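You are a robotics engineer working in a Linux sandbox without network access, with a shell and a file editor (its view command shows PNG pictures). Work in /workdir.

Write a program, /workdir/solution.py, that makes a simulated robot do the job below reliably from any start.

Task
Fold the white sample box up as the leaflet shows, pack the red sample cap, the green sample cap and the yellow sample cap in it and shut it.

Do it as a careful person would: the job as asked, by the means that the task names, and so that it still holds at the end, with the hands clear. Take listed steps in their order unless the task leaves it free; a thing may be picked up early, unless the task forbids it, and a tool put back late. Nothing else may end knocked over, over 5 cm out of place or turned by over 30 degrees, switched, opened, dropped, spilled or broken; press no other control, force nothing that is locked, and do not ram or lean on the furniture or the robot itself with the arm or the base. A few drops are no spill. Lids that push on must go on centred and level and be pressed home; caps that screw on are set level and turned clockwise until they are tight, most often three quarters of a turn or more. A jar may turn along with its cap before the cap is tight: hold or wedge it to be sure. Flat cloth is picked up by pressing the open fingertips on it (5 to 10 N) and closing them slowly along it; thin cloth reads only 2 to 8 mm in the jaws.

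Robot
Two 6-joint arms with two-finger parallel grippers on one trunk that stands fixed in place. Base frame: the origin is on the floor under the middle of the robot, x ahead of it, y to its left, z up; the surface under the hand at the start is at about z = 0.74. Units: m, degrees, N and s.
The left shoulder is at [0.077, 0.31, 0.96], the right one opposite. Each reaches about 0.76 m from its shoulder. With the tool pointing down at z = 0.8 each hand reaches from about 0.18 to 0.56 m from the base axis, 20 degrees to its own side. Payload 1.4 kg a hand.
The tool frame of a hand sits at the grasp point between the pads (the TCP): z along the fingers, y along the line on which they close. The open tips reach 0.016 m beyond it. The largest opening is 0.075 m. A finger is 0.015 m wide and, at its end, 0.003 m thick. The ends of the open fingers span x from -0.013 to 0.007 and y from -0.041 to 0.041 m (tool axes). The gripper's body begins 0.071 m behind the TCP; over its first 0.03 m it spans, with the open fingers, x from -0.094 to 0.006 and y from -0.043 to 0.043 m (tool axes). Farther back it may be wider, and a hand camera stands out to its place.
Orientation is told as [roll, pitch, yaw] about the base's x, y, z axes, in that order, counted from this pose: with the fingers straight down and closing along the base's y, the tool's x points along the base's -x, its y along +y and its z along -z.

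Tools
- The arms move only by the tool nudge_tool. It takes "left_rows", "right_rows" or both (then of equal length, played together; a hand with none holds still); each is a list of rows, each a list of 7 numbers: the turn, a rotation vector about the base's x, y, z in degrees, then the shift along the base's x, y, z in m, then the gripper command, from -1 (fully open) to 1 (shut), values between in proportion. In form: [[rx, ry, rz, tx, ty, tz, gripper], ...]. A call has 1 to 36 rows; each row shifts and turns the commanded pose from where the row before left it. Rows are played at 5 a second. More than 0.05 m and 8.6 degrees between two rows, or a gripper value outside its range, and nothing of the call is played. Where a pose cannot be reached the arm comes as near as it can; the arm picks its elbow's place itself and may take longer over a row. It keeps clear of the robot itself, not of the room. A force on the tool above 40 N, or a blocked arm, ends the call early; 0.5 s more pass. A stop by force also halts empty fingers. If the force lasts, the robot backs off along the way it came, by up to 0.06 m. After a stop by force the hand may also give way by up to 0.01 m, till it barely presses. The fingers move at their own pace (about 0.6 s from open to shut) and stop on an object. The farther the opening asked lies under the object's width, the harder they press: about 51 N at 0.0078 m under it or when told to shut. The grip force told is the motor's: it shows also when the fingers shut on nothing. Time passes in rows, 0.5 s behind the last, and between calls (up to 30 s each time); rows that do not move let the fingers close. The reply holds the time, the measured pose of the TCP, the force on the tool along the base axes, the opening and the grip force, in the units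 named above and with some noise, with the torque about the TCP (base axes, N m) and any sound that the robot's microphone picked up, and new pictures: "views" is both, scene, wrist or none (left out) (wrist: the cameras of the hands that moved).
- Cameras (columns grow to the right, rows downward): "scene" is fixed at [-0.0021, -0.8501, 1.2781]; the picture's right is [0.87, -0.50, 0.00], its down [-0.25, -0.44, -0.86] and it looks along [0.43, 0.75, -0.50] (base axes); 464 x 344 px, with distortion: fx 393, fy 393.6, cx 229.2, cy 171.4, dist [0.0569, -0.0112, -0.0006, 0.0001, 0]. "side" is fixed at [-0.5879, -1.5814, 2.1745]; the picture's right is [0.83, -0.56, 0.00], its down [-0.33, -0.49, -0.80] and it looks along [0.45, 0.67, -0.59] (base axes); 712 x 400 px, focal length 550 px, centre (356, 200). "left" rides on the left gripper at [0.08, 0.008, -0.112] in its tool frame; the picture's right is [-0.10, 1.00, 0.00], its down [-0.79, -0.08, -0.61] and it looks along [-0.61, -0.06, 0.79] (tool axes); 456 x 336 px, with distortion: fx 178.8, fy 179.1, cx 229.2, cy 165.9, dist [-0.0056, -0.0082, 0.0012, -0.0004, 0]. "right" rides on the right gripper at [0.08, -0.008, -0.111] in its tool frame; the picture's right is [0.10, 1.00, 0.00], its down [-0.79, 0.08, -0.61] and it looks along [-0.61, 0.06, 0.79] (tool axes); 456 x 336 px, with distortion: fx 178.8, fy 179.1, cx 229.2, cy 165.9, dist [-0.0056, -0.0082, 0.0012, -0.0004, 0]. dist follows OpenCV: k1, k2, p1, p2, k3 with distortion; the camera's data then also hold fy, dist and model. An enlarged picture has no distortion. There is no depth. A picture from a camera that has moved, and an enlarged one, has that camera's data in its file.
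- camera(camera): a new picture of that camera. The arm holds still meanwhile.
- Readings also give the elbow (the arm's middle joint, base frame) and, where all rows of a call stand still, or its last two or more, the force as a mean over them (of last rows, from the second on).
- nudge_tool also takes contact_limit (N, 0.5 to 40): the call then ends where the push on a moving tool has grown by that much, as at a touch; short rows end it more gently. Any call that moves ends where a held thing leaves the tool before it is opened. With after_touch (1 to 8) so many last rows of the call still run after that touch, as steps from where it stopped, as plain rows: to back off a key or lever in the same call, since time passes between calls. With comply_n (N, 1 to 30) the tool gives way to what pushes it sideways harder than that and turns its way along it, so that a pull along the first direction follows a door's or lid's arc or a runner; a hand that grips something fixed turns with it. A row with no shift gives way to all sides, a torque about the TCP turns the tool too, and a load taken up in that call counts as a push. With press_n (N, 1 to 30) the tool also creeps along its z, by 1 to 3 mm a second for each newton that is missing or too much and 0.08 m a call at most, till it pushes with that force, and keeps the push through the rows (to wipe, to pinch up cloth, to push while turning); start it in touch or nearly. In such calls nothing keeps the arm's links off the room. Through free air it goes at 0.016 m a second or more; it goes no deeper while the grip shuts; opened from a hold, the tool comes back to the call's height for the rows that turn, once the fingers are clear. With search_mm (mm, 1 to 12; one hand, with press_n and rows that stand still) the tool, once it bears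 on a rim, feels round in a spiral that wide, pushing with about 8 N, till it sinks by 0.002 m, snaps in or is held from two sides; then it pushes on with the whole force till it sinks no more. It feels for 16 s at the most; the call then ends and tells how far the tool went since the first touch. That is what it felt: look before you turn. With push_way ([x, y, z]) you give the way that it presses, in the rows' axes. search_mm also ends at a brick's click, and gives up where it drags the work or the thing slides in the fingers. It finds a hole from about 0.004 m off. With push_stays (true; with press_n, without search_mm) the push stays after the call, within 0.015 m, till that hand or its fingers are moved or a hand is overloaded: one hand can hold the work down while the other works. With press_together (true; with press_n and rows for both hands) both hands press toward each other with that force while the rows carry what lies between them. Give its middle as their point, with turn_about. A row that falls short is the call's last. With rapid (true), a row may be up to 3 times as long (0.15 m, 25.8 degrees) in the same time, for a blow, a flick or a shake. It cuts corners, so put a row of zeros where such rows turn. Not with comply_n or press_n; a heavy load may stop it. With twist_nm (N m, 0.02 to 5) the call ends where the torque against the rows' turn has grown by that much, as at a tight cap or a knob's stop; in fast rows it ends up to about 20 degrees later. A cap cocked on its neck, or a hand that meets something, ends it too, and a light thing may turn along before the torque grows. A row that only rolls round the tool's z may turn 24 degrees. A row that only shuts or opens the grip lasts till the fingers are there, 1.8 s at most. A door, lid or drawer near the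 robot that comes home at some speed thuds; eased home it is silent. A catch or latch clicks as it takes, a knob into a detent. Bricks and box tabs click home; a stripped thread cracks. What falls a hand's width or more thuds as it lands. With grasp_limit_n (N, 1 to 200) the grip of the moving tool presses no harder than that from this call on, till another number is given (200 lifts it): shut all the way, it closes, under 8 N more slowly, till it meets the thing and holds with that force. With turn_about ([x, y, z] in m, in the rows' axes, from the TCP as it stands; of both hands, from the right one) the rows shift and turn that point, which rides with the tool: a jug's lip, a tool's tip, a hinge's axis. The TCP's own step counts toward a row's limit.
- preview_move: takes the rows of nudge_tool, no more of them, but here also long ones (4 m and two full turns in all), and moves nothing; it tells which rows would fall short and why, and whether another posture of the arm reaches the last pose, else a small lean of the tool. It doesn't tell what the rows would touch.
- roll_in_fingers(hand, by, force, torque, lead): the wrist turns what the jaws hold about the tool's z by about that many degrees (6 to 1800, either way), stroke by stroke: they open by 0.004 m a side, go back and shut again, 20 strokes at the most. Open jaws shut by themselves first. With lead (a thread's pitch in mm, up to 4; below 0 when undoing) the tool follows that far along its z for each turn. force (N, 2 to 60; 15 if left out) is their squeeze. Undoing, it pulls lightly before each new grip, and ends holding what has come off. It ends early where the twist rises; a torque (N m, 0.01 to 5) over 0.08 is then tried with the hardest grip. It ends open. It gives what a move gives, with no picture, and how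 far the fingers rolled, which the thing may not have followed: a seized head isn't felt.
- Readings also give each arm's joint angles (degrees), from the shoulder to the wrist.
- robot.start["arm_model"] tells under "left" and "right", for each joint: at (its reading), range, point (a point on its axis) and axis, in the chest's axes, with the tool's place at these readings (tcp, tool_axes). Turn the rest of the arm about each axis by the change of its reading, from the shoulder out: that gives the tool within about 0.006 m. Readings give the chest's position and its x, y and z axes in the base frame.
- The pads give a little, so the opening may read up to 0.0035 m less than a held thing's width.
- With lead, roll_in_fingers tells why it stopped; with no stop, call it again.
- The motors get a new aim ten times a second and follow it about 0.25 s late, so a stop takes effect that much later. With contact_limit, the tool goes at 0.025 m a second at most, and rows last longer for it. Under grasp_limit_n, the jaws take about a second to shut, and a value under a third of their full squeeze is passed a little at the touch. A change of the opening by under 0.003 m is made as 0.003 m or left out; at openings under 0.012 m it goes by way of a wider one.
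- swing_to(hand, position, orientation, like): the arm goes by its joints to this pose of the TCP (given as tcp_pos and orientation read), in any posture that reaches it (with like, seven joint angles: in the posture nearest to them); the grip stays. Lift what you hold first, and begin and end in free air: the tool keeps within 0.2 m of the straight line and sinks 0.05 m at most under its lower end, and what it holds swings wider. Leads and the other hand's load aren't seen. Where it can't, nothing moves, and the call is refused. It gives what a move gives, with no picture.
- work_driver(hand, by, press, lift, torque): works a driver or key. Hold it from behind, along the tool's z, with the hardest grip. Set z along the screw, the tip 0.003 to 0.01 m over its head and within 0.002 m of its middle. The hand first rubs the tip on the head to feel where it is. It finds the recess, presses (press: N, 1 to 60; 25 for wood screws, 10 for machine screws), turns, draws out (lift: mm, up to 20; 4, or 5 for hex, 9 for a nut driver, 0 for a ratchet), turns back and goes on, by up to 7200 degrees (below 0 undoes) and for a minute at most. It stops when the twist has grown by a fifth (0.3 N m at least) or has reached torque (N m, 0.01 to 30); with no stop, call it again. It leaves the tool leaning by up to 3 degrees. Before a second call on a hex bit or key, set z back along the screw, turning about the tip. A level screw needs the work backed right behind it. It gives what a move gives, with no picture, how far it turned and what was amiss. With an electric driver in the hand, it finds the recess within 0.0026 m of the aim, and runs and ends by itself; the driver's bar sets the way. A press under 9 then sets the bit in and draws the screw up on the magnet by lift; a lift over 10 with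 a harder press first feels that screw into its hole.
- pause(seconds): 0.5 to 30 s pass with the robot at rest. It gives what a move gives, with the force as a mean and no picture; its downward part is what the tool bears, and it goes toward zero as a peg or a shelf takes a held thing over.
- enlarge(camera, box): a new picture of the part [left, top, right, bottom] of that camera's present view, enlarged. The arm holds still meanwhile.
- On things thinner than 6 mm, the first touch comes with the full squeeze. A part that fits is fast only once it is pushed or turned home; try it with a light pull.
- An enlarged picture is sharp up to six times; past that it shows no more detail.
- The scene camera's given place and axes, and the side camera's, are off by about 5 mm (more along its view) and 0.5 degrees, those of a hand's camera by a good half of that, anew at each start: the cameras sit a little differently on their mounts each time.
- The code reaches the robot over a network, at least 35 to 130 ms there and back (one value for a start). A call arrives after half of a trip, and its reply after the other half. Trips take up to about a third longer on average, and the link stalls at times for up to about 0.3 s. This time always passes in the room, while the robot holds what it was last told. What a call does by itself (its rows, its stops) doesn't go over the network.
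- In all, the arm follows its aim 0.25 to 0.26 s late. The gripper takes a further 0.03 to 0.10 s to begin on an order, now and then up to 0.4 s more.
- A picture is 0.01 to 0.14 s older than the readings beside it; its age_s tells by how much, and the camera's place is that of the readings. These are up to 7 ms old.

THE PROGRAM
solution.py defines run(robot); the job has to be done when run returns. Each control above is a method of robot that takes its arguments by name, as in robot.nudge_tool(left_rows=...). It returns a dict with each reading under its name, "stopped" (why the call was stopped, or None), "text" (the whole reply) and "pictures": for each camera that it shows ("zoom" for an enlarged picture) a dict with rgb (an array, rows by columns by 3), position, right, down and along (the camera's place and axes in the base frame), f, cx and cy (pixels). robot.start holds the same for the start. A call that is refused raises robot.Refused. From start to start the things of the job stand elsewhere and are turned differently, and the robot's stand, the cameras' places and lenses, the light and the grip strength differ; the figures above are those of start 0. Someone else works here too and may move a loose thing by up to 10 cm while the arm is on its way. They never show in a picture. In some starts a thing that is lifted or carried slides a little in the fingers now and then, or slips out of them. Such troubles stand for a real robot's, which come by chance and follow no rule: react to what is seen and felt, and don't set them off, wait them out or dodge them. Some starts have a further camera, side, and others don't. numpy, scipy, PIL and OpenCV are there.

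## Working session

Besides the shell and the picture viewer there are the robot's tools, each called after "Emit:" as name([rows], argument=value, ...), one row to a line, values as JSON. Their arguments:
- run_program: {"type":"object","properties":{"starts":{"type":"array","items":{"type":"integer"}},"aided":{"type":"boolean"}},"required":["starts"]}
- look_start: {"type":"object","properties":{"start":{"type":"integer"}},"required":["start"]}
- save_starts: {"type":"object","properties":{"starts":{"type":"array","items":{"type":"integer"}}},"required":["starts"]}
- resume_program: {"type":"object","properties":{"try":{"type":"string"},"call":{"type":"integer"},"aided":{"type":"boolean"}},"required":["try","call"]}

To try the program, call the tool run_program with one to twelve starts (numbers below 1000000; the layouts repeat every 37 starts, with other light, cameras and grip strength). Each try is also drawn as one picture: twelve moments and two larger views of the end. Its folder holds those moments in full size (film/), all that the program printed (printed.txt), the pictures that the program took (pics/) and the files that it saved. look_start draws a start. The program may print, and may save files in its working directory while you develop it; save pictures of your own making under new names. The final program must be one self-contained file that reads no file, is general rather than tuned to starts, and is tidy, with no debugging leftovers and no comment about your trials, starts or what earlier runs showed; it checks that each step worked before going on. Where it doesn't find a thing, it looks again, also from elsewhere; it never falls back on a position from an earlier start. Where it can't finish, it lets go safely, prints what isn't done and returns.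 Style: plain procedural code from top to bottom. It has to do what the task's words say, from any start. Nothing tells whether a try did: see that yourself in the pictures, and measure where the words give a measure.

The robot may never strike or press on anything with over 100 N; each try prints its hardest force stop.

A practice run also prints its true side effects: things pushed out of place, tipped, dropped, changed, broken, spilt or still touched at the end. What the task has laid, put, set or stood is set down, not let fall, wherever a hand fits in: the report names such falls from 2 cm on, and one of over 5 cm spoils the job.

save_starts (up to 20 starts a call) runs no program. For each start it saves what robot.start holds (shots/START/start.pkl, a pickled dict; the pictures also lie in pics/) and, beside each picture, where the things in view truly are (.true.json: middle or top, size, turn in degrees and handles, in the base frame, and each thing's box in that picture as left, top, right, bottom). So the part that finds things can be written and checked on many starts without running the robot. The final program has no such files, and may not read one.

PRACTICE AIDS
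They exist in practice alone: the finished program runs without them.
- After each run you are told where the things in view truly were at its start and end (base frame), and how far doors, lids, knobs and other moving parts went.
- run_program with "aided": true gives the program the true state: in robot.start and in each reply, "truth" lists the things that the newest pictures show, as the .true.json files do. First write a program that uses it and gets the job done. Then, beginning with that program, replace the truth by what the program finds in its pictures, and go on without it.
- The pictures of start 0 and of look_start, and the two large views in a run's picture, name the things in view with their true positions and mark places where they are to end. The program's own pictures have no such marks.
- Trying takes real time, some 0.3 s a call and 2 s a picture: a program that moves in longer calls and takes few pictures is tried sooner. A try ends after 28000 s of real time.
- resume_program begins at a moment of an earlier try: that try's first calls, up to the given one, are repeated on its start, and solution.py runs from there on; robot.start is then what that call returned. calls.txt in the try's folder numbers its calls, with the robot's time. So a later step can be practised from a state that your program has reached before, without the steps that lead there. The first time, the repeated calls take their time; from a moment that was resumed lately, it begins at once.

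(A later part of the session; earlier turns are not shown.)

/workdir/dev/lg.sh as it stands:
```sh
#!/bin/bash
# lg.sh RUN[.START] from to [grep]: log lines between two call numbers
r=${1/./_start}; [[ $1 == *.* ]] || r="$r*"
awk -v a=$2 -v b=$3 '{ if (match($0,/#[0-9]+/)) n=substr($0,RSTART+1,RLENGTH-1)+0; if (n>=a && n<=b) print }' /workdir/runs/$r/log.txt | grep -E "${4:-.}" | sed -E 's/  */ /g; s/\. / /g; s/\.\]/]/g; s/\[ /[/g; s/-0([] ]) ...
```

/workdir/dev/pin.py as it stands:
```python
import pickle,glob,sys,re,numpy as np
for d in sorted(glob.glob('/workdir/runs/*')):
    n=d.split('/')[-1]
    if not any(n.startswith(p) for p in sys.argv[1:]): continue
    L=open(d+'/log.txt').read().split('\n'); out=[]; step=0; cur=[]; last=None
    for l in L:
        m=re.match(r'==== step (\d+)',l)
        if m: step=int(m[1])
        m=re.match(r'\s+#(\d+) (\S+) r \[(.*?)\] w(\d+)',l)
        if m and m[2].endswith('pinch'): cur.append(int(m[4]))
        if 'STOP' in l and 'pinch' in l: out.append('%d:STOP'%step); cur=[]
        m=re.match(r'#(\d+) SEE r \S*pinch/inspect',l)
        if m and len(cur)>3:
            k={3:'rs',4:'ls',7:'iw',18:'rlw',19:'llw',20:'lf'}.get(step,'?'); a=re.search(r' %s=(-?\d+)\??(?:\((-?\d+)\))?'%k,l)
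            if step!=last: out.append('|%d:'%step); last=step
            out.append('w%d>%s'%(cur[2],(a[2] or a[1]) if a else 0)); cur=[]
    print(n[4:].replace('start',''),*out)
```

Emit:
run_program(starts=[27,28,29,30,31,32,34,35], aided=true)

```text
start 27: the program ran to its end; ended at 132 s after 86 calls; force stops 0; side effects: none; picture: runs/126_start27/film.png
truly, at the start (base frame, m): white sample box middle [0.545, -0.194, 0.741], turned 133.0 degrees; red sample cap middle [0.453, 0.035, 0.753], turned 128.0 degrees; white sample box inside top [0.544, -0.195, 0.743], turned 133.0 degrees; green sample cap middle [0.491, 0.138, 0.753], turned 61.0 degrees; yellow sample cap middle [0.618, 0.061, 0.753], turned -100.0 degrees; purple paste jar middle [0.385, 0.245, 0.759], turned -90.0 degrees; white sample box right back ear middle [0.383, -0.193, 0.741], turned to 0.0 degrees (shut 90.0, open 0.0); white sample box right lid wing middle [0.306, -0.279, 0.741], turned to 0.0 degrees (shut 90.0, open 0.0); white sample box right side middle [0.468, -0.113, 0.741], turned to 0.0 degrees (shut 90.0, open 0.0); white sample box back wall middle [0.459, -0.275, 0.741], turned to -0.0 degrees (shut 90.0, open 0.0); white sample box lid middle [0.378, -0.351, 0.741], turned to -0.0 degrees (shut 90.0, open 0.0); white sample box right front ear middle [0.554, -0.032, 0.741], turned to -0.0 degrees (shut 90.0, open 0.0); white paste jar middle [0.385, 0.415, 0.759], turned -90.0 degrees; white sample box lid flap middle [0.3, -0.425, 0.741], turned to 0.0 degrees (shut 90.0, open 0.0); white sample box front wall middle [0.63, -0.114, 0.741], turned to -0.0 degrees (shut 90.0, open 0.0); white sample box left back ear middle [0.537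, -0.356, 0.741], turned to 0.0 degrees (shut 90.0, open 0.0)
truly, at the end (base frame, m): white sample box middle [0.545, -0.194, 0.741], turned 133.0 degrees; red sample cap middle [0.403, 0.161, 0.753], turned 140.0 degrees; white sample box inside top [0.544, -0.195, 0.743], turned 133.0 degrees; green sample cap middle [0.49, 0.162, 0.753], turned 24.0 degrees; yellow sample cap middle [0.555, 0.104, 0.753], turned -99.0 degrees; white sample box right front ear middle [0.554, -0.032, 0.741], turned to -0.0 degrees (shut 90.0, open 0.0); white sample box lid flap middle [0.3, -0.425, 0.741], turned to 0.0 degrees (shut 90.0, open 0.0); purple paste jar middle [0.385, 0.245, 0.759], turned -90.0 degrees; white sample box lid middle [0.378, -0.351, 0.741], turned to -0.0 degrees (shut 90.0, open 0.0); white sample box right lid wing middle [0.306, -0.279, 0.741], turned to 0.0 degrees (shut 90.0, open 0.0); white sample box inner wall middle [0.672, -0.074, 0.741], turned to 0.0 degrees (shut 90.0, open 0.0); teal box middle [0.57, 0.33, 0.767], turned -90.0 degrees; white sample box wall top middle [0.651, -0.094, 0.741], turned to -0.0 degrees (shut 90.0, open 0.0); white sample box right side middle [0.468, -0.113, 0.741], turned to 0.0 degrees (shut 90.0, open 0.0); white sample box front wall middle [0.63, -0.114, 0.741], turned to -0.0 degrees (shut 90.0, open 0.0); white sample box left lid wing middle [0.445, -0.428, 0.741], turned to 0.0 degrees (shut 90.0, open 0.0)
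truly, parts that move: white sample box right back ear turns from 90 (shut) to 0 (open) degrees: 0 at the start, 0 to 0 on the way, 0 at the end; white sample box right lid wing turns from 90 (shut) to 0 (open) degrees: 0 at the start, 0 to 0 on the way, 0 at the end; white sample box right side turns from 90 (shut) to 0 (open) degrees: 0 at the start, 0 to 0 on the way, 0 at the end; white sample box back wall turns from 90 (shut) to 0 (open) degrees: -0 at the start, -0 to -0 on the way, -0 at the end; white sample box lid turns from 90 (shut) to 0 (open) degrees: -0 at the start, -0 to -0 on the way, -0 at the end; white sample box right front ear turns from 90 (shut) to 0 (open) degrees: -0 at the start, -0 to -0 on the way, -0 at the end; white sample box lid flap turns from 90 (shut) to 0 (open) degrees: 0 at the start, 0 to 0 on the way, 0 at the end; white sample box front wall turns from 90 (shut) to 0 (open) degrees: -0 at the start, -0 to -0 on the way, -0 at the end
1@24 x3
#82 The job is not finished: the hands cannot reach the card to move it
calls 86 clock 132.4

start 28: the program ran to its end; ended at 970 s after 638 calls; force stops 0; side effects: coarse paste tipped; kit box was pushed out of place; coarse paste was pushed out of place; picture: runs/126_start28/film.png
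truly, at the start (base frame, m): white sample box middle [0.467, -0.303, 0.741], turned -174.0 degrees; red sample cap middle [0.346, 0.013, 0.753], turned -53.0 degrees; white sample box inside top [0.467, -0.304, 0.743], turned -174.0 degrees; green sample cap middle [0.433, 0.003, 0.753], turned 96.0 degrees; yellow sample cap middle [0.419, 0.108, 0.753], turned -60.0 degrees; white sample box right front ear middle [0.344, -0.197, 0.741], turned to -0.0 degrees (shut 90.0, open 0.0); white sample box right side middle [0.355, -0.314, 0.741], turned to 0.0 degrees (shut 90.0, open 0.0); white sample box front wall middle [0.455, -0.186, 0.741], turned to -0.0 degrees (shut 90.0, open 0.0); white sample box wall top middle [0.452, -0.157, 0.741], turned to -0.0 degrees (shut 90.0, open 0.0); white sample box inner wall middle [0.45, -0.129, 0.741], turned to 0.0 degrees (shut 90.0, open 0.0); purple paste jar middle [0.335, 0.195, 0.759], turned -90.0 degrees; white sample box right back ear middle [0.367, -0.43, 0.741], turned to 0.0 degrees (shut 90.0, open 0.0); white sample box back wall middle [0.478, -0.419, 0.741], turned to -0.0 degrees (shut 90.0, open 0.0); white sample box left front ear middle [0.567, -0.175, 0.741], turned to -0.0 degrees (shut 90.0, open 0.0); white sample box left side middle [0.578, -0.291, 0.741], turned to 0.0 degrees (shut 90.0, open 0.0); white sample box right lid wing middle [0.388, -0.544, 0.741], turned to 0.0 degrees (shut 90.0, open 0.0)
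truly, at the end (base frame, m): white sample box middle [0.395, -0.116, 0.742], turned -177.0 degrees; red sample cap middle [0.322, 0.263, 0.753], turned -77.0 degrees; white sample box inside top [0.395, -0.117, 0.743], turned -177.0 degrees; green sample cap middle [0.547, 0.106, 0.753], turned 50.0 degrees; yellow sample cap middle [0.352, 0.181, 0.757], turned -77.0 degrees; white sample box right back ear middle [0.341, -0.205, 0.767], turned to 93.0 degrees (shut 90.0, open 0.0); white sample box left back ear middle [0.457, -0.202, 0.767], turned to 87.1 degrees (shut 90.0, open 0.0); white sample box right side middle [0.309, -0.12, 0.767], turned to 90.2 degrees (shut 90.0, open 0.0); white sample box inner wall middle [0.387, 0.058, 0.749], turned to 13.7 degrees (shut 90.0, open 0.0); white sample box left side middle [0.481, -0.112, 0.767], turned to 90.0 degrees (shut 90.0, open 0.0); white sample box back wall middle [0.401, -0.233, 0.742], turned to 0.0 degrees (shut 90.0, open 0.0); white sample box wall top middle [0.388, 0.03, 0.742], turned to 2.8 degrees (shut 90.0, open 0.0); white sample box front wall middle [0.389, 0.001, 0.741], turned to -0.0 degrees (shut 90.0, open 0.0); white sample box right front ear middle [0.334, -0.032, 0.767], turned to 93.7 degrees (shut 90.0, open 0.0); white sample box left front ear middle [0.448, -0.026, 0.767], turned to 91.7 degrees (shut 90.0, open 0.0); white sample box lid middle [0.406, -0.345, 0.742], turned to -0.0 degrees (shut 90.0, open 0.0)
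truly, parts that move: white sample box right front ear turns from 90 (shut) to 0 (open) degrees: -0 at the start, -78.9 to 172 on the way, 93.7 at the end; white sample box right side turns from 90 (shut) to 0 (open) degrees: 0 at the start, 0 to 161.2 on the way, 90.2 at the end; white sample box front wall turns from 90 (shut) to 0 (open) degrees: -0 at the start, -0.2 to 0.3 on the way, -0 at the end; white sample box wall top turns from 90 (shut) to 0 (open) degrees: -0 at the start, -3.1 to 6.3 on the way, 2.8 at the end; white sample box inner wall turns from 90 (shut) to 0 (open) degrees: 0 at the start, -0.3 to 36.9 on the way, 13.7 at the end; white sample box right back ear turns from 90 (shut) to 0 (open) degrees: 0 at the start, -78.9 to 172 on the way, 93 at the end; white sample box back wall turns from 90 (shut) to 0 (open) degrees: -0 at the start, -0 to 0.1 on the way, 0 at the end; white sample box left front ear turns from 90 (shut) to 0 (open) degrees: -0 at the start, -78.3 to 170.6 on the way, 91.7 at the end
#71 Trouble before the caps are out of the way: stopped in row 11 (left hand): the arm was blocked (hand on something outside); the co
#108 Trouble before the caps are out of the way: stopped in row 11 (left hand): the arm was blocked (hand on something outside); the co
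#136 Trouble before the caps are out of the way: the left hand is held up
#171 Trouble before the caps are out of the way: the yellow cap is nowhere to be seen
#205 Trouble before the caps are out of the way: the yellow cap is nowhere to be seen
#239 Trouble before the caps are out of the way: the yellow cap is nowhere to be seen
1@12 x8
#548 Trouble before the front wall is up: the left hand is held up
#575 Trouble before the front wall is up: the left hand is held up
12@544 x5
#634 The job is not finished: could not see to it that the front wall is up
calls 638 clock 970.0

start 29: the program ran to its end; ended at 977 s after 629 calls; force stops 0; side effects: none; picture: runs/126_start29/film.png
truly, at the start (base frame, m): white sample box middle [0.423, -0.169, 0.741], turned 165.0 degrees; red sample cap middle [0.275, 0.055, 0.753], turned 62.0 degrees; white sample box inside top [0.423, -0.171, 0.743], turned 165.0 degrees; green sample cap middle [0.334, 0.193, 0.753], turned 6.0 degrees; yellow sample cap middle [0.473, 0.215, 0.753], turned -104.0 degrees; white paste jar middle [0.235, 0.465, 0.759], turned -90.0 degrees; white sample box right side middle [0.315, -0.14, 0.741], turned to 0.0 degrees (shut 90.0, open 0.0); teal box middle [0.42, 0.38, 0.767], turned -90.0 degrees; white sample box right back ear middle [0.285, -0.253, 0.741], turned to 0.0 degrees (shut 90.0, open 0.0); white sample box right front ear middle [0.345, -0.027, 0.741], turned to -0.0 degrees (shut 90.0, open 0.0); white sample box back wall middle [0.393, -0.283, 0.741], turned to -0.0 degrees (shut 90.0, open 0.0); purple paste jar middle [0.235, 0.295, 0.759], turned -90.0 degrees; white sample box front wall middle [0.453, -0.056, 0.741], turned to -0.0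 degrees (shut 90.0, open 0.0); white sample box wall top middle [0.461, -0.028, 0.741], turned to -0.0 degrees (shut 90.0, open 0.0); white sample box right lid wing middle [0.265, -0.368, 0.741], turned to 0.0 degrees (shut 90.0, open 0.0); white sample box inner wall middle [0.468, -0.001, 0.741], turned to 0.0 degrees (shut 90.0, open 0.0)
truly, at the end (base frame, m): white sample box middle [0.411, 0.027, 0.741], turned 175.0 degrees; red sample cap middle [0.407, -0.017, 0.756], turned 71.0 degrees; white sample box inside top [0.411, 0.025, 0.743], turned 175.0 degrees; green sample cap middle [0.448, 0.043, 0.756], turned -126.0 degrees; yellow sample cap middle [0.377, 0.05, 0.756], turned -70.0 degrees; white sample box wall top middle [0.419, 0.115, 0.793], turned to 81.8 degrees (shut 90.0, open 0.0); white sample box lid flap middle [0.418, 0.107, 0.776], turned to 88.4 degrees (shut 90.0, open 0.0); white sample box lid middle [0.41, 0.02, 0.795], turned to 91.1 degrees (shut 90.0, open 0.0); white sample box inner wall middle [0.418, 0.111, 0.768], turned to 97.3 degrees (shut 90.0, open 0.0); white sample box front wall middle [0.419, 0.118, 0.767], turned to 89.5 degrees (shut 90.0, open 0.0); white sample box right front ear middle [0.362, 0.12, 0.767], turned to 89.6 degrees (shut 90.0, open 0.0); white sample box left front ear middle [0.475, 0.11, 0.767], turned to 89.6 degrees (shut 90.0, open 0.0); white sample box right lid wing middle [0.331, 0.03, 0.775], turned to 94.5 degrees (shut 90.0, open 0.0); white sample box right side middle [0.325, 0.034, 0.767], turned to 90.2 degrees (shut 90.0, open 0.0); white sample box left lid wing middle [0.491, 0.017, 0.775], turned to 94.9 degrees (shut 90.0, open 0.0); white sample box left side middle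 [0.497, 0.019, 0.767], turned to 90.3 degrees (shut 90.0, open 0.0)
truly, parts that move: white sample box right side turns from 90 (shut) to 0 (open) degrees: 0 at the start, 0 to 161.2 on the way, 90.2 at the end; white sample box right back ear turns from 90 (shut) to 0 (open) degrees: 0 at the start, -78.9 to 172 on the way, 91 at the end; white sample box right front ear turns from 90 (shut) to 0 (open) degrees: -0 at the start, -78.9 to 172 on the way, 89.6 at the end; white sample box back wall turns from 90 (shut) to 0 (open) degrees: -0 at the start, -2.1 to 90.6 on the way, 87.5 at the end; white sample box front wall turns from 90 (shut) to 0 (open) degrees: -0 at the start, -0.7 to 90.7 on the way, 89.5 at the end; white sample box wall top turns from 90 (shut) to 0 (open) degrees: -0 at the start, -0 to 97.9 on the way, 81.8 at the end; white sample box right lid wing turns from 90 (shut) to 0 (open) degrees: 0 at the start, 0 to 172 on the way, 94.5 at the end; white sample box inner wall turns from 90 (shut) to 0 (open) degrees: 0 at the start, -0.2 to 107.9 on the way, 97.3 at the end
The box is folded, packed and shut.
calls 629 clock 976.6

start 30: the program ran to its end; ended at 1165 s after 757 calls; force stops 1, the hardest at 40 N; side effects: none; picture: runs/126_start30/film.png
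truly, at the start (base frame, m): white sample box middle [0.482, -0.157, 0.741], turned 159.0 degrees; red sample cap middle [0.473, 0.244, 0.753], turned -73.0 degrees; white sample box inside top [0.482, -0.158, 0.743], turned 159.0 degrees; green sample cap middle [0.411, 0.124, 0.753], turned 26.0 degrees; yellow sample cap middle [0.624, 0.192, 0.753], turned -5.0 degrees; white sample box right side middle [0.378, -0.116, 0.741], turned to 0.0 degrees (shut 90.0, open 0.0); white paste jar middle [0.385, 0.515, 0.759], turned -90.0 degrees; white sample box right back ear middle [0.336, -0.225, 0.741], turned to 0.0 degrees (shut 90.0, open 0.0); purple paste jar middle [0.385, 0.345, 0.759], turned -90.0 degrees; white sample box right front ear middle [0.42, -0.007, 0.741], turned to -0.0 degrees (shut 90.0, open 0.0); white sample box back wall middle [0.44, -0.266, 0.741], turned to -0.0 degrees (shut 90.0, open 0.0); white sample box right lid wing middle [0.303, -0.337, 0.741], turned to 0.0 degrees (shut 90.0, open 0.0); white sample box front wall middle [0.525, -0.047, 0.741], turned to -0.0 degrees (shut 90.0, open 0.0); white sample box wall top middle [0.535, -0.02, 0.741], turned to -0.0 degrees (shut 90.0, open 0.0); white sample box inner wall middle [0.545, 0.006, 0.741], turned to -0.0 degrees (shut 90.0, open 0.0); white sample box lid middle [0.4, -0.37, 0.741], turned to 0.0 degrees (shut 90.0, open 0.0)
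truly, at the end (base frame, m): white sample box middle [0.414, 0.035, 0.741], turned 176.0 degrees; red sample cap middle [0.409, -0.009, 0.756], turned -174.0 degrees; white sample box inside top [0.414, 0.034, 0.743], turned 176.0 degrees; green sample cap middle [0.449, 0.053, 0.756], turned 62.0 degrees; yellow sample cap middle [0.379, 0.059, 0.756], turned 8.0 degrees; white sample box wall top middle [0.421, 0.124, 0.793], turned to 80.6 degrees (shut 90.0, open 0.0); white sample box lid flap middle [0.42, 0.115, 0.77], turned to 87.0 degrees (shut 90.0, open 0.0); white sample box lid middle [0.414, 0.028, 0.792], turned to 92.8 degrees (shut 90.0, open 0.0); white sample box inner wall middle [0.421, 0.12, 0.768], turned to 98.4 degrees (shut 90.0, open 0.0); white sample box front wall middle [0.421, 0.127, 0.767], turned to 89.5 degrees (shut 90.0, open 0.0); white sample box right front ear middle [0.364, 0.128, 0.767], turned to 89.6 degrees (shut 90.0, open 0.0); white sample box left front ear middle [0.478, 0.119, 0.767], turned to 89.6 degrees (shut 90.0, open 0.0); white sample box right lid wing middle [0.334, 0.037, 0.772], turned to 95.1 degrees (shut 90.0, open 0.0); white sample box right side middle [0.328, 0.042, 0.767], turned to 90.3 degrees (shut 90.0, open 0.0); white sample box left lid wing middle [0.494, 0.026, 0.772], turned to 95.4 degrees (shut 90.0, open 0.0); white sample box left side middle [0.501, 0.029, 0.767], turned to 90.3 degrees (shut 90.0, open 0.0)
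truly, parts that move: white sample box right side turns from 90 (shut) to 0 (open) degrees: 0 at the start, -0.1 to 161.1 on the way, 90.3 at the end; white sample box right back ear turns from 90 (shut) to 0 (open) degrees: 0 at the start, -78.6 to 172 on the way, 90.4 at the end; white sample box right front ear turns from 90 (shut) to 0 (open) degrees: -0 at the start, -78.6 to 172 on the way, 89.6 at the end; white sample box back wall turns from 90 (shut) to 0 (open) degrees: -0 at the start, -2 to 90.6 on the way, 87.6 at the end; white sample box right lid wing turns from 90 (shut) to 0 (open) degrees: 0 at the start, -0.4 to 172 on the way, 95.1 at the end; white sample box front wall turns from 90 (shut) to 0 (open) degrees: -0 at the start, -1 to 90.7 on the way, 89.5 at the end; white sample box wall top turns from 90 (shut) to 0 (open) degrees: -0 at the start, -0.1 to 97.6 on the way, 80.6 at the end; white sample box inner wall turns from 90 (shut) to 0 (open) degrees: -0 at the start, -0.5 to 110.6 on the way, 98.4 at the end
#137 Trouble before a side is up: stopped in row 2 (right hand): the force on the tool passed its limit at 40 N (the readings are from 
4@110 x2
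5@181 x2
10@392 x2
The box is folded, packed and shut.
calls 757 clock 1164.7

start 31: the program ran to its end; ended at 1110 s after 720 calls; force stops 0; side effects: none; picture: runs/126_start31/film.png
truly, at the start (base frame, m): white sample box middle [0.502, -0.161, 0.741], turned -148.0 degrees; red sample cap middle [0.453, 0.248, 0.753], turned -32.0 degrees; white sample box inside top [0.503, -0.162, 0.743], turned -148.0 degrees; green sample cap middle [0.516, 0.12, 0.753], turned -52.0 degrees; yellow sample cap middle [0.652, 0.169, 0.753], turned 28.0 degrees; white sample box right front ear middle [0.345, -0.12, 0.741], turned to -0.0 degrees (shut 90.0, open 0.0); white sample box inner wall middle [0.41, -0.012, 0.741], turned to 0.0 degrees (shut 90.0, open 0.0); white sample box wall top middle [0.425, -0.037, 0.741], turned to -0.0 degrees (shut 90.0, open 0.0); white sample box front wall middle [0.44, -0.061, 0.741], turned to -0.0 degrees (shut 90.0, open 0.0); white sample box right side middle [0.407, -0.22, 0.741], turned to 0.0 degrees (shut 90.0, open 0.0); purple paste jar middle [0.385, 0.345, 0.759], turned -90.0 degrees; white sample box left front ear middle [0.536, -0.002, 0.741], turned to -0.0 degrees (shut 90.0, open 0.0); white sample box right back ear middle [0.469, -0.319, 0.741], turned to 0.0 degrees (shut 90.0, open 0.0); white sample box left side middle [0.598, -0.102, 0.741], turned to 0.0 degrees (shut 90.0, open 0.0); white sample box back wall middle [0.564, -0.26, 0.741], turned to -0.0 degrees (shut 90.0, open 0.0)
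truly, at the end (base frame, m): white sample box middle [0.415, 0.048, 0.741], turned -180.0 degrees; red sample cap middle [0.414, 0.004, 0.756], turned -109.0 degrees; white sample box inside top [0.415, 0.046, 0.743], turned -180.0 degrees; green sample cap middle [0.444, 0.066, 0.756], turned -18.0 degrees; yellow sample cap middle [0.378, 0.068, 0.756], turned 7.0 degrees; white sample box wall top middle [0.414, 0.136, 0.793], turned to 82.5 degrees (shut 90.0, open 0.0); white sample box lid flap middle [0.414, 0.128, 0.773], turned to 87.7 degrees (shut 90.0, open 0.0); white sample box inner wall middle [0.414, 0.132, 0.768], turned to 96.7 degrees (shut 90.0, open 0.0); white sample box front wall middle [0.414, 0.139, 0.767], turned to 89.5 degrees (shut 90.0, open 0.0); white sample box lid middle [0.415, 0.04, 0.793], turned to 91.9 degrees (shut 90.0, open 0.0); white sample box right front ear middle [0.357, 0.136, 0.767], turned to 89.6 degrees (shut 90.0, open 0.0); white sample box left front ear middle [0.471, 0.136, 0.767], turned to 89.6 degrees (shut 90.0, open 0.0); white sample box right lid wing middle [0.335, 0.044, 0.773], turned to 96.0 degrees (shut 90.0, open 0.0); white sample box right side middle [0.328, 0.047, 0.767], turned to 90.3 degrees (shut 90.0, open 0.0); white sample box left lid wing middle [0.495, 0.044, 0.773], turned to 95.7 degrees (shut 90.0, open 0.0); white sample box left side middle [0.501, 0.048, 0.767], turned to 90.4 degrees (shut 90.0, open 0.0)
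truly, parts that move: white sample box right front ear turns from 90 (shut) to 0 (open) degrees: -0 at the start, -78.5 to 172 on the way, 89.6 at the end; white sample box inner wall turns from 90 (shut) to 0 (open) degrees: 0 at the start, -0.3 to 108.8 on the way, 96.7 at the end; white sample box wall top turns from 90 (shut) to 0 (open) degrees: -0 at the start, -0 to 97.7 on the way, 82.5 at the end; white sample box front wall turns from 90 (shut) to 0 (open) degrees: -0 at the start, -0.2 to 90.7 on the way, 89.5 at the end; white sample box right side turns from 90 (shut) to 0 (open) degrees: 0 at the start, 0 to 161 on the way, 90.3 at the end; white sample box left front ear turns from 90 (shut) to 0 (open) degrees: -0 at the start, -78.9 to 171.9 on the way, 89.6 at the end; white sample box right back ear turns from 90 (shut) to 0 (open) degrees: 0 at the start, -78.4 to 172 on the way, 91 at the end; white sample box left side turns from 90 (shut) to 0 (open) degrees: 0 at the start, 0 to 161.2 on the way, 90.4 at the end
#147 Trouble before a side is up: stopped in row 7 (right hand): the arm was blocked (hand on something outside); the commanded pose is
4@101 x2
17@489 x2
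The box is folded, packed and shut.
calls 720 clock 1109.6

start 32: the program ran to its end; ended at 1004 s after 635 calls; force stops 0; side effects: none; picture: runs/126_start32/film.png
truly, at the start (base frame, m): white sample box middle [0.466, -0.157, 0.741], turned 158.0 degrees; red sample cap middle [0.562, 0.135, 0.753], turned 136.0 degrees; white sample box inside top [0.466, -0.158, 0.743], turned 158.0 degrees; green sample cap middle [0.41, 0.253, 0.753], turned -177.0 degrees; yellow sample cap middle [0.426, 0.158, 0.753], turned 90.0 degrees; white sample box right side middle [0.362, -0.115, 0.741], turned to 0.0 degrees (shut 90.0, open 0.0); white sample box right back ear middle [0.319, -0.223, 0.741], turned to 0.0 degrees (shut 90.0, open 0.0); white sample box back wall middle [0.422, -0.265, 0.741], turned to -0.0 degrees (shut 90.0, open 0.0); purple paste jar middle [0.285, 0.345, 0.759], turned -90.0 degrees; white sample box right front ear middle [0.406, -0.006, 0.741], turned to -0.0 degrees (shut 90.0, open 0.0); white sample box right lid wing middle [0.285, -0.334, 0.741], turned to 0.0 degrees (shut 90.0, open 0.0); white sample box front wall middle [0.51, -0.048, 0.741], turned to -0.0 degrees (shut 90.0, open 0.0); white sample box lid middle [0.38, -0.369, 0.741], turned to 0.0 degrees (shut 90.0, open 0.0); white sample box wall top middle [0.521, -0.021, 0.741], turned to -0.0 degrees (shut 90.0, open 0.0); white sample box left side middle [0.57, -0.198, 0.741], turned to 0.0 degrees (shut 90.0, open 0.0); white sample box left back ear middle [0.526, -0.307, 0.741], turned to 0.0 degrees (shut 90.0, open 0.0)
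truly, at the end (base frame, m): white sample box middle [0.411, 0.02, 0.741], turned 175.0 degrees; red sample cap middle [0.408, -0.024, 0.756], turned 54.0 degrees; white sample box inside top [0.411, 0.018, 0.743], turned 175.0 degrees; green sample cap middle [0.449, 0.036, 0.756], turned -103.0 degrees; yellow sample cap middle [0.377, 0.043, 0.756], turned 73.0 degrees; white sample box wall top middle [0.419, 0.108, 0.793], turned to 81.8 degrees (shut 90.0, open 0.0); white sample box lid flap middle [0.418, 0.1, 0.769], turned to 86.5 degrees (shut 90.0, open 0.0); white sample box inner wall middle [0.419, 0.104, 0.768], turned to 97.3 degrees (shut 90.0, open 0.0); white sample box front wall middle [0.419, 0.111, 0.767], turned to 89.5 degrees (shut 90.0, open 0.0); white sample box lid middle [0.411, 0.013, 0.791], turned to 93.3 degrees (shut 90.0, open 0.0); white sample box right front ear middle [0.362, 0.113, 0.767], turned to 89.6 degrees (shut 90.0, open 0.0); white sample box left front ear middle [0.476, 0.103, 0.767], turned to 89.6 degrees (shut 90.0, open 0.0); white sample box right lid wing middle [0.33, 0.022, 0.771], turned to 92.8 degrees (shut 90.0, open 0.0); white sample box right side middle [0.325, 0.027, 0.767], turned to 90.3 degrees (shut 90.0, open 0.0); white sample box left lid wing middle [0.491, 0.009, 0.771], turned to 94.8 degrees (shut 90.0, open 0.0); white sample box left side middle [0.498, 0.012, 0.767], turned to 89.9 degrees (shut 90.0, open 0.0)
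truly, parts that move: white sample box right side turns from 90 (shut) to 0 (open) degrees: 0 at the start, 0 to 161.1 on the way, 90.3 at the end; white sample box right back ear turns from 90 (shut) to 0 (open) degrees: 0 at the start, -78.7 to 172 on the way, 90.5 at the end; white sample box back wall turns from 90 (shut) to 0 (open) degrees: -0 at the start, -2 to 90.6 on the way, 87.6 at the end; white sample box right front ear turns from 90 (shut) to 0 (open) degrees: -0 at the start, -78.7 to 172 on the way, 89.6 at the end; white sample box right lid wing turns from 90 (shut) to 0 (open) degrees: 0 at the start, 0 to 167.9 on the way, 92.8 at the end; white sample box front wall turns from 90 (shut) to 0 (open) degrees: -0 at the start, -0.6 to 90.8 on the way, 89.5 at the end; white sample box lid turns from 90 (shut) to 0 (open) degrees: 0 at the start, -1.1 to 93.3 on the way, 93.3 at the end; white sample box wall top turns from 90 (shut) to 0 (open) degrees: -0 at the start, -0 to 97.9 on the way, 81.8 at the end
The box is folded, packed and shut.
calls 635 clock 1004.3

start 34: the program ran to its end; ended at 1525 s after 980 calls; force stops 0; side effects: none; picture: runs/126_start34/film.png
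truly, at the start (base frame, m): white sample box middle [0.333, -0.141, 0.741], turned 148.0 degrees; red sample cap middle [0.284, 0.113, 0.753], turned -127.0 degrees; white sample box inside top [0.332, -0.143, 0.743], turned 148.0 degrees; green sample cap middle [0.428, 0.134, 0.753], turned -1.0 degrees; yellow sample cap middle [0.525, 0.158, 0.753], turned -4.0 degrees; white sample box left side middle [0.429, -0.2, 0.741], turned to -0.0 degrees (shut 90.0, open 0.0); white sample box back wall middle [0.272, -0.241, 0.741], turned to -0.0 degrees (shut 90.0, open 0.0); white sample box left back ear middle [0.368, -0.299, 0.741], turned to 0.0 degrees (shut 90.0, open 0.0); white sample box right side middle [0.238, -0.083, 0.741], turned to 0.0 degrees (shut 90.0, open 0.0); white sample box front wall middle [0.395, -0.041, 0.741], turned to -0.0 degrees (shut 90.0, open 0.0); white sample box left front ear middle [0.49, -0.1, 0.741], turned to -0.0 degrees (shut 90.0, open 0.0); white sample box right back ear middle [0.177, -0.182, 0.741], turned to 0.0 degrees (shut 90.0, open 0.0); white sample box wall top middle [0.41, -0.017, 0.741], turned to -0.0 degrees (shut 90.0, open 0.0); white sample box right front ear middle [0.299, 0.017, 0.741], turned to -0.0 degrees (shut 90.0, open 0.0); white sample box lid middle [0.213, -0.337, 0.741], turned to -0.0 degrees (shut 90.0, open 0.0); white sample box inner wall middle [0.425, 0.008, 0.741], turned to -0.0 degrees (shut 90.0, open 0.0)
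truly, at the end (base frame, m): white sample box middle [0.423, 0.021, 0.742], turned 171.0 degrees; red sample cap middle [0.414, -0.022, 0.756], turned -140.0 degrees; white sample box inside top [0.423, 0.019, 0.743], turned 171.0 degrees; green sample cap middle [0.458, 0.037, 0.756], turned 27.0 degrees; yellow sample cap middle [0.387, 0.047, 0.756], turned -29.0 degrees; white sample box left lid wing middle [0.477, -0.223, 0.759], turned to 62.4 degrees (shut 90.0, open 0.0); white sample box right back ear middle [0.353, -0.055, 0.767], turned to 93.4 degrees (shut 90.0, open 0.0); white sample box back wall middle [0.405, -0.095, 0.742], turned to -0.0 degrees (shut 90.0, open 0.0); white sample box right lid wing middle [0.307, -0.196, 0.761], turned to 94.7 degrees (shut 90.0, open 0.0); white sample box lid middle [0.387, -0.205, 0.741], turned to 0.0 degrees (shut 90.0, open 0.0); white sample box lid flap middle [0.37, -0.311, 0.742], turned to 0.4 degrees (shut 90.0, open 0.0); white sample box left back ear middle [0.467, -0.072, 0.767], turned to 95.7 degrees (shut 90.0, open 0.0); white sample box right side middle [0.338, 0.035, 0.767], turned to 90.9 degrees (shut 90.0, open 0.0); white sample box left side middle [0.508, 0.008, 0.767], turned to 90.5 degrees (shut 90.0, open 0.0); box leaflet middle [0.688, -0.192, 0.873], turned -83.0 degrees; white sample box wall top middle [0.437, 0.109, 0.793], turned to 82.5 degrees (shut 90.0, open 0.0)
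truly, parts that move: white sample box left side turns from 90 (shut) to 0 (open) degrees: -0 at the start, -0 to 161.4 on the way, 90.5 at the end; white sample box back wall turns from 90 (shut) to 0 (open) degrees: -0 at the start, -8.5 to 2.9 on the way, -0 at the end; white sample box left back ear turns from 90 (shut) to 0 (open) degrees: 0 at the start, -78.9 to 165.7 on the way, 95.7 at the end; white sample box right side turns from 90 (shut) to 0 (open) degrees: 0 at the start, 0 to 160.9 on the way, 90.9 at the end; white sample box front wall turns from 90 (shut) to 0 (open) degrees: -0 at the start, -1.3 to 90.7 on the way, 89.5 at the end; white sample box left front ear turns from 90 (shut) to 0 (open) degrees: -0 at the start, -78.9 to 172 on the way, 89.6 at the end; white sample box right back ear turns from 90 (shut) to 0 (open) degrees: 0 at the start, -77.9 to 172 on the way, 93.4 at the end; white sample box wall top turns from 90 (shut) to 0 (open) degrees: -0 at the start, -0 to 98.1 on the way, 82.5 at the end
1@12 x2
#108 Trouble before the card lies where it is folded: the box did not get to its place
#181 Trouble before the card lies where it is folded: the box did not get to its place
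2@51 x3
#329 Trouble before a side is up: the right camera does not see the box and its folds
4@277 x2
#386 Trouble before a back ear is in: the right hand is held up
5@368 x2
#697 Trouble before the green cap is packed: stopped in row 5 (left hand): the held thing left the tool; the commanded pose is now the 
16@687 x2
19@814 x5
#976 The job is not finished: could not see to it that a wing is up
calls 980 clock 1525.0

start 35: the program ran to its end; ended at 1199 s after 775 calls; force stops 0; side effects: none; picture: runs/126_start35/film.png
truly, at the start (base frame, m): white sample box middle [0.414, -0.102, 0.741], turned 145.0 degrees; red sample cap middle [0.363, 0.186, 0.753], turned -133.0 degrees; white sample box inside top [0.413, -0.104, 0.743], turned 145.0 degrees; green sample cap middle [0.37, 0.312, 0.753], turned -103.0 degrees; yellow sample cap middle [0.47, 0.255, 0.753], turned 110.0 degrees; white sample box right side middle [0.323, -0.037, 0.741], turned to 0.0 degrees (shut 90.0, open 0.0); white sample box right back ear middle [0.255, -0.133, 0.741], turned to 0.0 degrees (shut 90.0, open 0.0); white sample box right front ear middle [0.391, 0.058, 0.741], turned to -0.0 degrees (shut 90.0, open 0.0); white sample box back wall middle [0.346, -0.198, 0.741], turned to -0.0 degrees (shut 90.0, open 0.0); purple paste jar middle [0.285, 0.395, 0.759], turned -90.0 degrees; white sample box right lid wing middle [0.196, -0.233, 0.741], turned to 0.0 degrees (shut 90.0, open 0.0); white sample box front wall middle [0.482, -0.007, 0.741], turned to -0.0 degrees (shut 90.0, open 0.0); white sample box wall top middle [0.499, 0.017, 0.741], turned to -0.0 degrees (shut 90.0, open 0.0); white sample box lid middle [0.281, -0.289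, 0.741], turned to 0.0 degrees (shut 90.0, open 0.0); white sample box inner wall middle [0.515, 0.04, 0.741], turned to -0.0 degrees (shut 90.0, open 0.0); white sample box left side middle [0.505, -0.167, 0.741], turned to 0.0 degrees (shut 90.0, open 0.0)
truly, at the end (base frame, m): white sample box middle [0.403, 0.043, 0.741], turned 175.0 degrees; red sample cap middle [0.398, 0.002, 0.756], turned 146.0 degrees; white sample box inside top [0.403, 0.041, 0.743], turned 175.0 degrees; green sample cap middle [0.439, 0.059, 0.756], turned 161.0 degrees; yellow sample cap middle [0.37, 0.066, 0.756], turned 77.0 degrees; white sample box wall top middle [0.411, 0.131, 0.793], turned to 81.0 degrees (shut 90.0, open 0.0); white sample box lid flap middle [0.41, 0.123, 0.771], turned to 87.3 degrees (shut 90.0, open 0.0); white sample box inner wall middle [0.411, 0.127, 0.768], turned to 98.1 degrees (shut 90.0, open 0.0); white sample box front wall middle [0.411, 0.134, 0.767], turned to 89.5 degrees (shut 90.0, open 0.0); white sample box lid middle [0.402, 0.036, 0.792], turned to 92.4 degrees (shut 90.0, open 0.0); white sample box right front ear middle [0.354, 0.136, 0.767], turned to 89.6 degrees (shut 90.0, open 0.0); white sample box left front ear middle [0.468, 0.126, 0.767], turned to 89.6 degrees (shut 90.0, open 0.0); white sample box right lid wing middle [0.323, 0.046, 0.773], turned to 95.7 degrees (shut 90.0, open 0.0); white sample box right side middle [0.317, 0.051, 0.767], turned to 90.1 degrees (shut 90.0, open 0.0); white sample box left lid wing middle [0.483, 0.032, 0.772], turned to 93.3 degrees (shut 90.0, open 0.0); white sample box left side middle [0.489, 0.035, 0.767], turned to 89.7 degrees (shut 90.0, open 0.0)
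truly, parts that move: white sample box right side turns from 90 (shut) to 0 (open) degrees: 0 at the start, 0 to 160.7 on the way, 90.1 at the end; white sample box right back ear turns from 90 (shut) to 0 (open) degrees: 0 at the start, -77.4 to 172 on the way, 90.6 at the end; white sample box right front ear turns from 90 (shut) to 0 (open) degrees: -0 at the start, -77.4 to 172 on the way, 89.6 at the end; white sample box back wall turns from 90 (shut) to 0 (open) degrees: -0 at the start, -2.1 to 90.5 on the way, 87.6 at the end; white sample box right lid wing turns from 90 (shut) to 0 (open) degrees: 0 at the start, 0 to 172 on the way, 95.7 at the end; white sample box front wall turns from 90 (shut) to 0 (open) degrees: -0 at the start, -0.1 to 90.7 on the way, 89.5 at the end; white sample box wall top turns from 90 (shut) to 0 (open) degrees: -0 at the start, -0.3 to 96.5 on the way, 81 at the end; white sample box lid turns from 90 (shut) to 0 (open) degrees: 0 at the start, -1.1 to 92.4 on the way, 92.4 at the end
10@366 x2
The box is folded, packed and shut.
calls 775 clock 1199.2
```

```bash
cd /workdir; python3 dev/pin.py 126; echo; W=170 dev/lg.sh 126.28 0 140 "CAPS|STOP|Trouble|edge|====|REACH|bring_cap|take_cap" | head -70
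```

```text
27
28 |4: w63>11 w69>14 |7: w67>5 w65>12
29 |3: w64>9 |4: w66>14 |7: w69>5 w64>12 |18: w64>13 |19: w60>13 |20: w66>15
30 |4: w64>9 4:STOP |7: w74>-1 w68>-1 w65>5 w58>10 |19: w61>10 |20: w66>14
31 |4: w64>8 4:STOP |7: w75>0 w67>0 w58>6 w63>11 |19: w66>12 |20: w66>14
32 |3: w64>10 |4: w63>12 |7: w68>5 w63>10 |18: w64>12 |19: w66>10 |20: w66>15
34 |3: w64>9 |4: w65>10 |7: w68>-0 w62>8 w66>12 |18: w64>9 |19: w63>5 w60>10
35 |3: w65>5 w61>11 w63>16 |4: w64>3 w60>10 |7: w67>0 w68>-0 w62>6 w67>13 w66>15 |18: w59>7 w62>9 |19: w63>2 w56>2 w55>10 |20: w67>7

#12 CAPS red [339 5][346 13] green [425 -10][433 3] yellow [416 94][419 108]
edge 267 right -715 [385 -175 180] [385 -15 180] box 442,-318,183 (467,-303,186) {'red': [339.0, 5.0], 'green': [425.0, -10.0], 'yellow': [416.0, 94.0]}
==== step 1 call 12 the caps are out of the way
 #13 put_aside/move_cap/take_cap/park/travel r [166 53 199] w75 F[0 -1 1]
 #14 put_aside/move_cap/take_cap/see_cap/travel l [87 -327 86] w75 F[1 0 1]
#16 CAPS red [342 -1][346 13] green [434 -18][433 3] yellow [421 92][419 108]
 #17 put_aside/move_cap/take_cap/settle l [83 -320 48] w75 F[0 -1 0]
 #18 put_aside/move_cap/take_cap/settle l [86 -323 43] w75 F[0 -1 0]
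#20 CAPS red [341 -2][346 13] green [434 -20][433 3] yellow [419 91][419 108]
 #21 put_aside/move_cap/take_cap l [86 -321 11] w75 F[1 0 0]
 #22 put_aside/move_cap/take_cap l [86 -321 10] w57 F[0 1 0]
 #24 put_aside/move_cap/bring_cap/travel l [90 -588 51] w57 F[1 1 -2]
#32 CAPS red [320 255][322 263] green [422 -10][433 3] yellow [410 85][419 108]
 #33 put_aside/move_cap/take_cap/see_cap/travel l [3 -308 79] w75 F[0 0 0]
#35 CAPS green [423 -13][433 3] yellow [414 94][419 108]
 #36 put_aside/move_cap/take_cap/settle l [2 -305 42] w75 F[0 1 1]
 #37 put_aside/move_cap/take_cap/settle l [2 -306 39] w75 F[0 0 0]
#39 CAPS green [423 -13][433 3] yellow [413 94][419 108]
 #40 put_aside/move_cap/take_cap l [2 -306 9] w75 F[1 0 0]
 #41 put_aside/move_cap/take_cap l [3 -306 7] w57 F[0 -1 0]
 #43 put_aside/move_cap/bring_cap/travel l [-110 -410 49] w57 F[-3 1 0]
#51 CAPS green [529 101][536 118] yellow [411 95][419 108]
 #52 put_aside/move_cap/take_cap/see_cap/travel l [9 -415 76] w75 F[0 0 0]
#54 CAPS green [532 98][536 118] yellow [413 94][419 108]
 #55 put_aside/move_cap/take_cap/settle l [6 -412 40] w75 F[0 -1 0]
#57 CAPS green [532 98][536 118] yellow [412 94][419 108]
 #58 put_aside/move_cap/take_cap l [6 -411 9] w75 F[0 0 0]
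 #59 put_aside/move_cap/take_cap l [7 -413 6] w57 F[1 -1 1]
#61 STOP put_aside/move_cap/bring_cap/travel stopped in row 11 (left hand): the arm was blocked (hand on something outside); the comman
 #61 put_aside/move_cap/bring_cap/travel l [37 -504 114] w57 F[2 -1 0]
 #62 put_aside/move_cap/bring_cap/travel l [4 -429 44] w57 F[1 0 0]
 #63 SWING put_aside/move_cap/bring_cap/travel/take_stock l [-1 2 -4]
#71 CAPS green [533 99][536 118] yellow [414 87][421 100]
#71 Trouble before the caps are out of the way: stopped in row 11 (left hand): the arm was blocked (hand on something outside); the co
#87 CAPS red [322 255][322 263] green [533 99][536 118] yellow [414 89][421 100]
 #88 put_aside/move_cap/take_cap/see_cap/travel l [10 -407 80] w75 F[1 0 1]
#90 CAPS green [535 101][536 118] yellow [417 87][421 100]
 #91 put_aside/move_cap/take_cap/settle l [5 -404 43] w75 F[0 0 1]
 #92 put_aside/move_cap/take_cap/settle l [6 -405 38] w75 F[0 1 0]
#94 CAPS green [536 100][536 118] yellow [416 86][421 100]
 #95 put_aside/move_cap/take_cap l [7 -406 7] w75 F[0 0 0]
 #96 put_aside/move_cap/take_cap l [7 -406 6] w57 F[0 -1 1]
#98 STOP put_aside/move_cap/bring_cap/travel stopped in row 11 (left hand): the arm was blocked (hand on something outside); the comman
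 #98 put_aside/move_cap/bring_cap/travel l [42 -508 109] w57 F[-1 1 0]
 #99 put_aside/move_cap/bring_cap/travel l [6 -416 44] w57 F[1 0 0]
 #100 SWING put_aside/move_cap/bring_cap/travel/take_stock l [-1 1 -2]
#108 CAPS green [534 100][536 118] yellow [429 77][434 90]
#108 Trouble before the caps are out of the way: stopped in row 11 (left hand): the arm was blocked (hand on something outside); the co
#124 CAPS red [323 254][322 263] green [532 99][536 118] yellow [427 77][434 90]
 #125 put_aside/move_cap/take_cap/see_cap/travel l [-3 -395 80] w75 F[0 0 0]
#127 CAPS yellow [429 77][434 90]
 #128 put_aside/move_cap/take_cap/settle l [-7 -393 43] w75 F[1 0 0]
 #129 put_aside/move_cap/take_cap/settle l [-5 -395 37] w75 F[0 0 -1]
#131 CAPS yellow [429 77][434 90]
 #132 put_aside/move_cap/take_cap l [-5 -395 7] w75 F[0 0 0]
 #133 put_aside/move_cap/take_cap l [-5 -395 5] w57 F[1 -1 0]
 #135 put_aside/move_cap/bring_cap/travel l [57 -525 68] w57 F[1 24 8]
 #136 put_aside/move_cap/bring_cap/travel l [48 -483 47] w56 F[0 5 5]
#136 Trouble before the caps are out of the way: the left hand is held up
```

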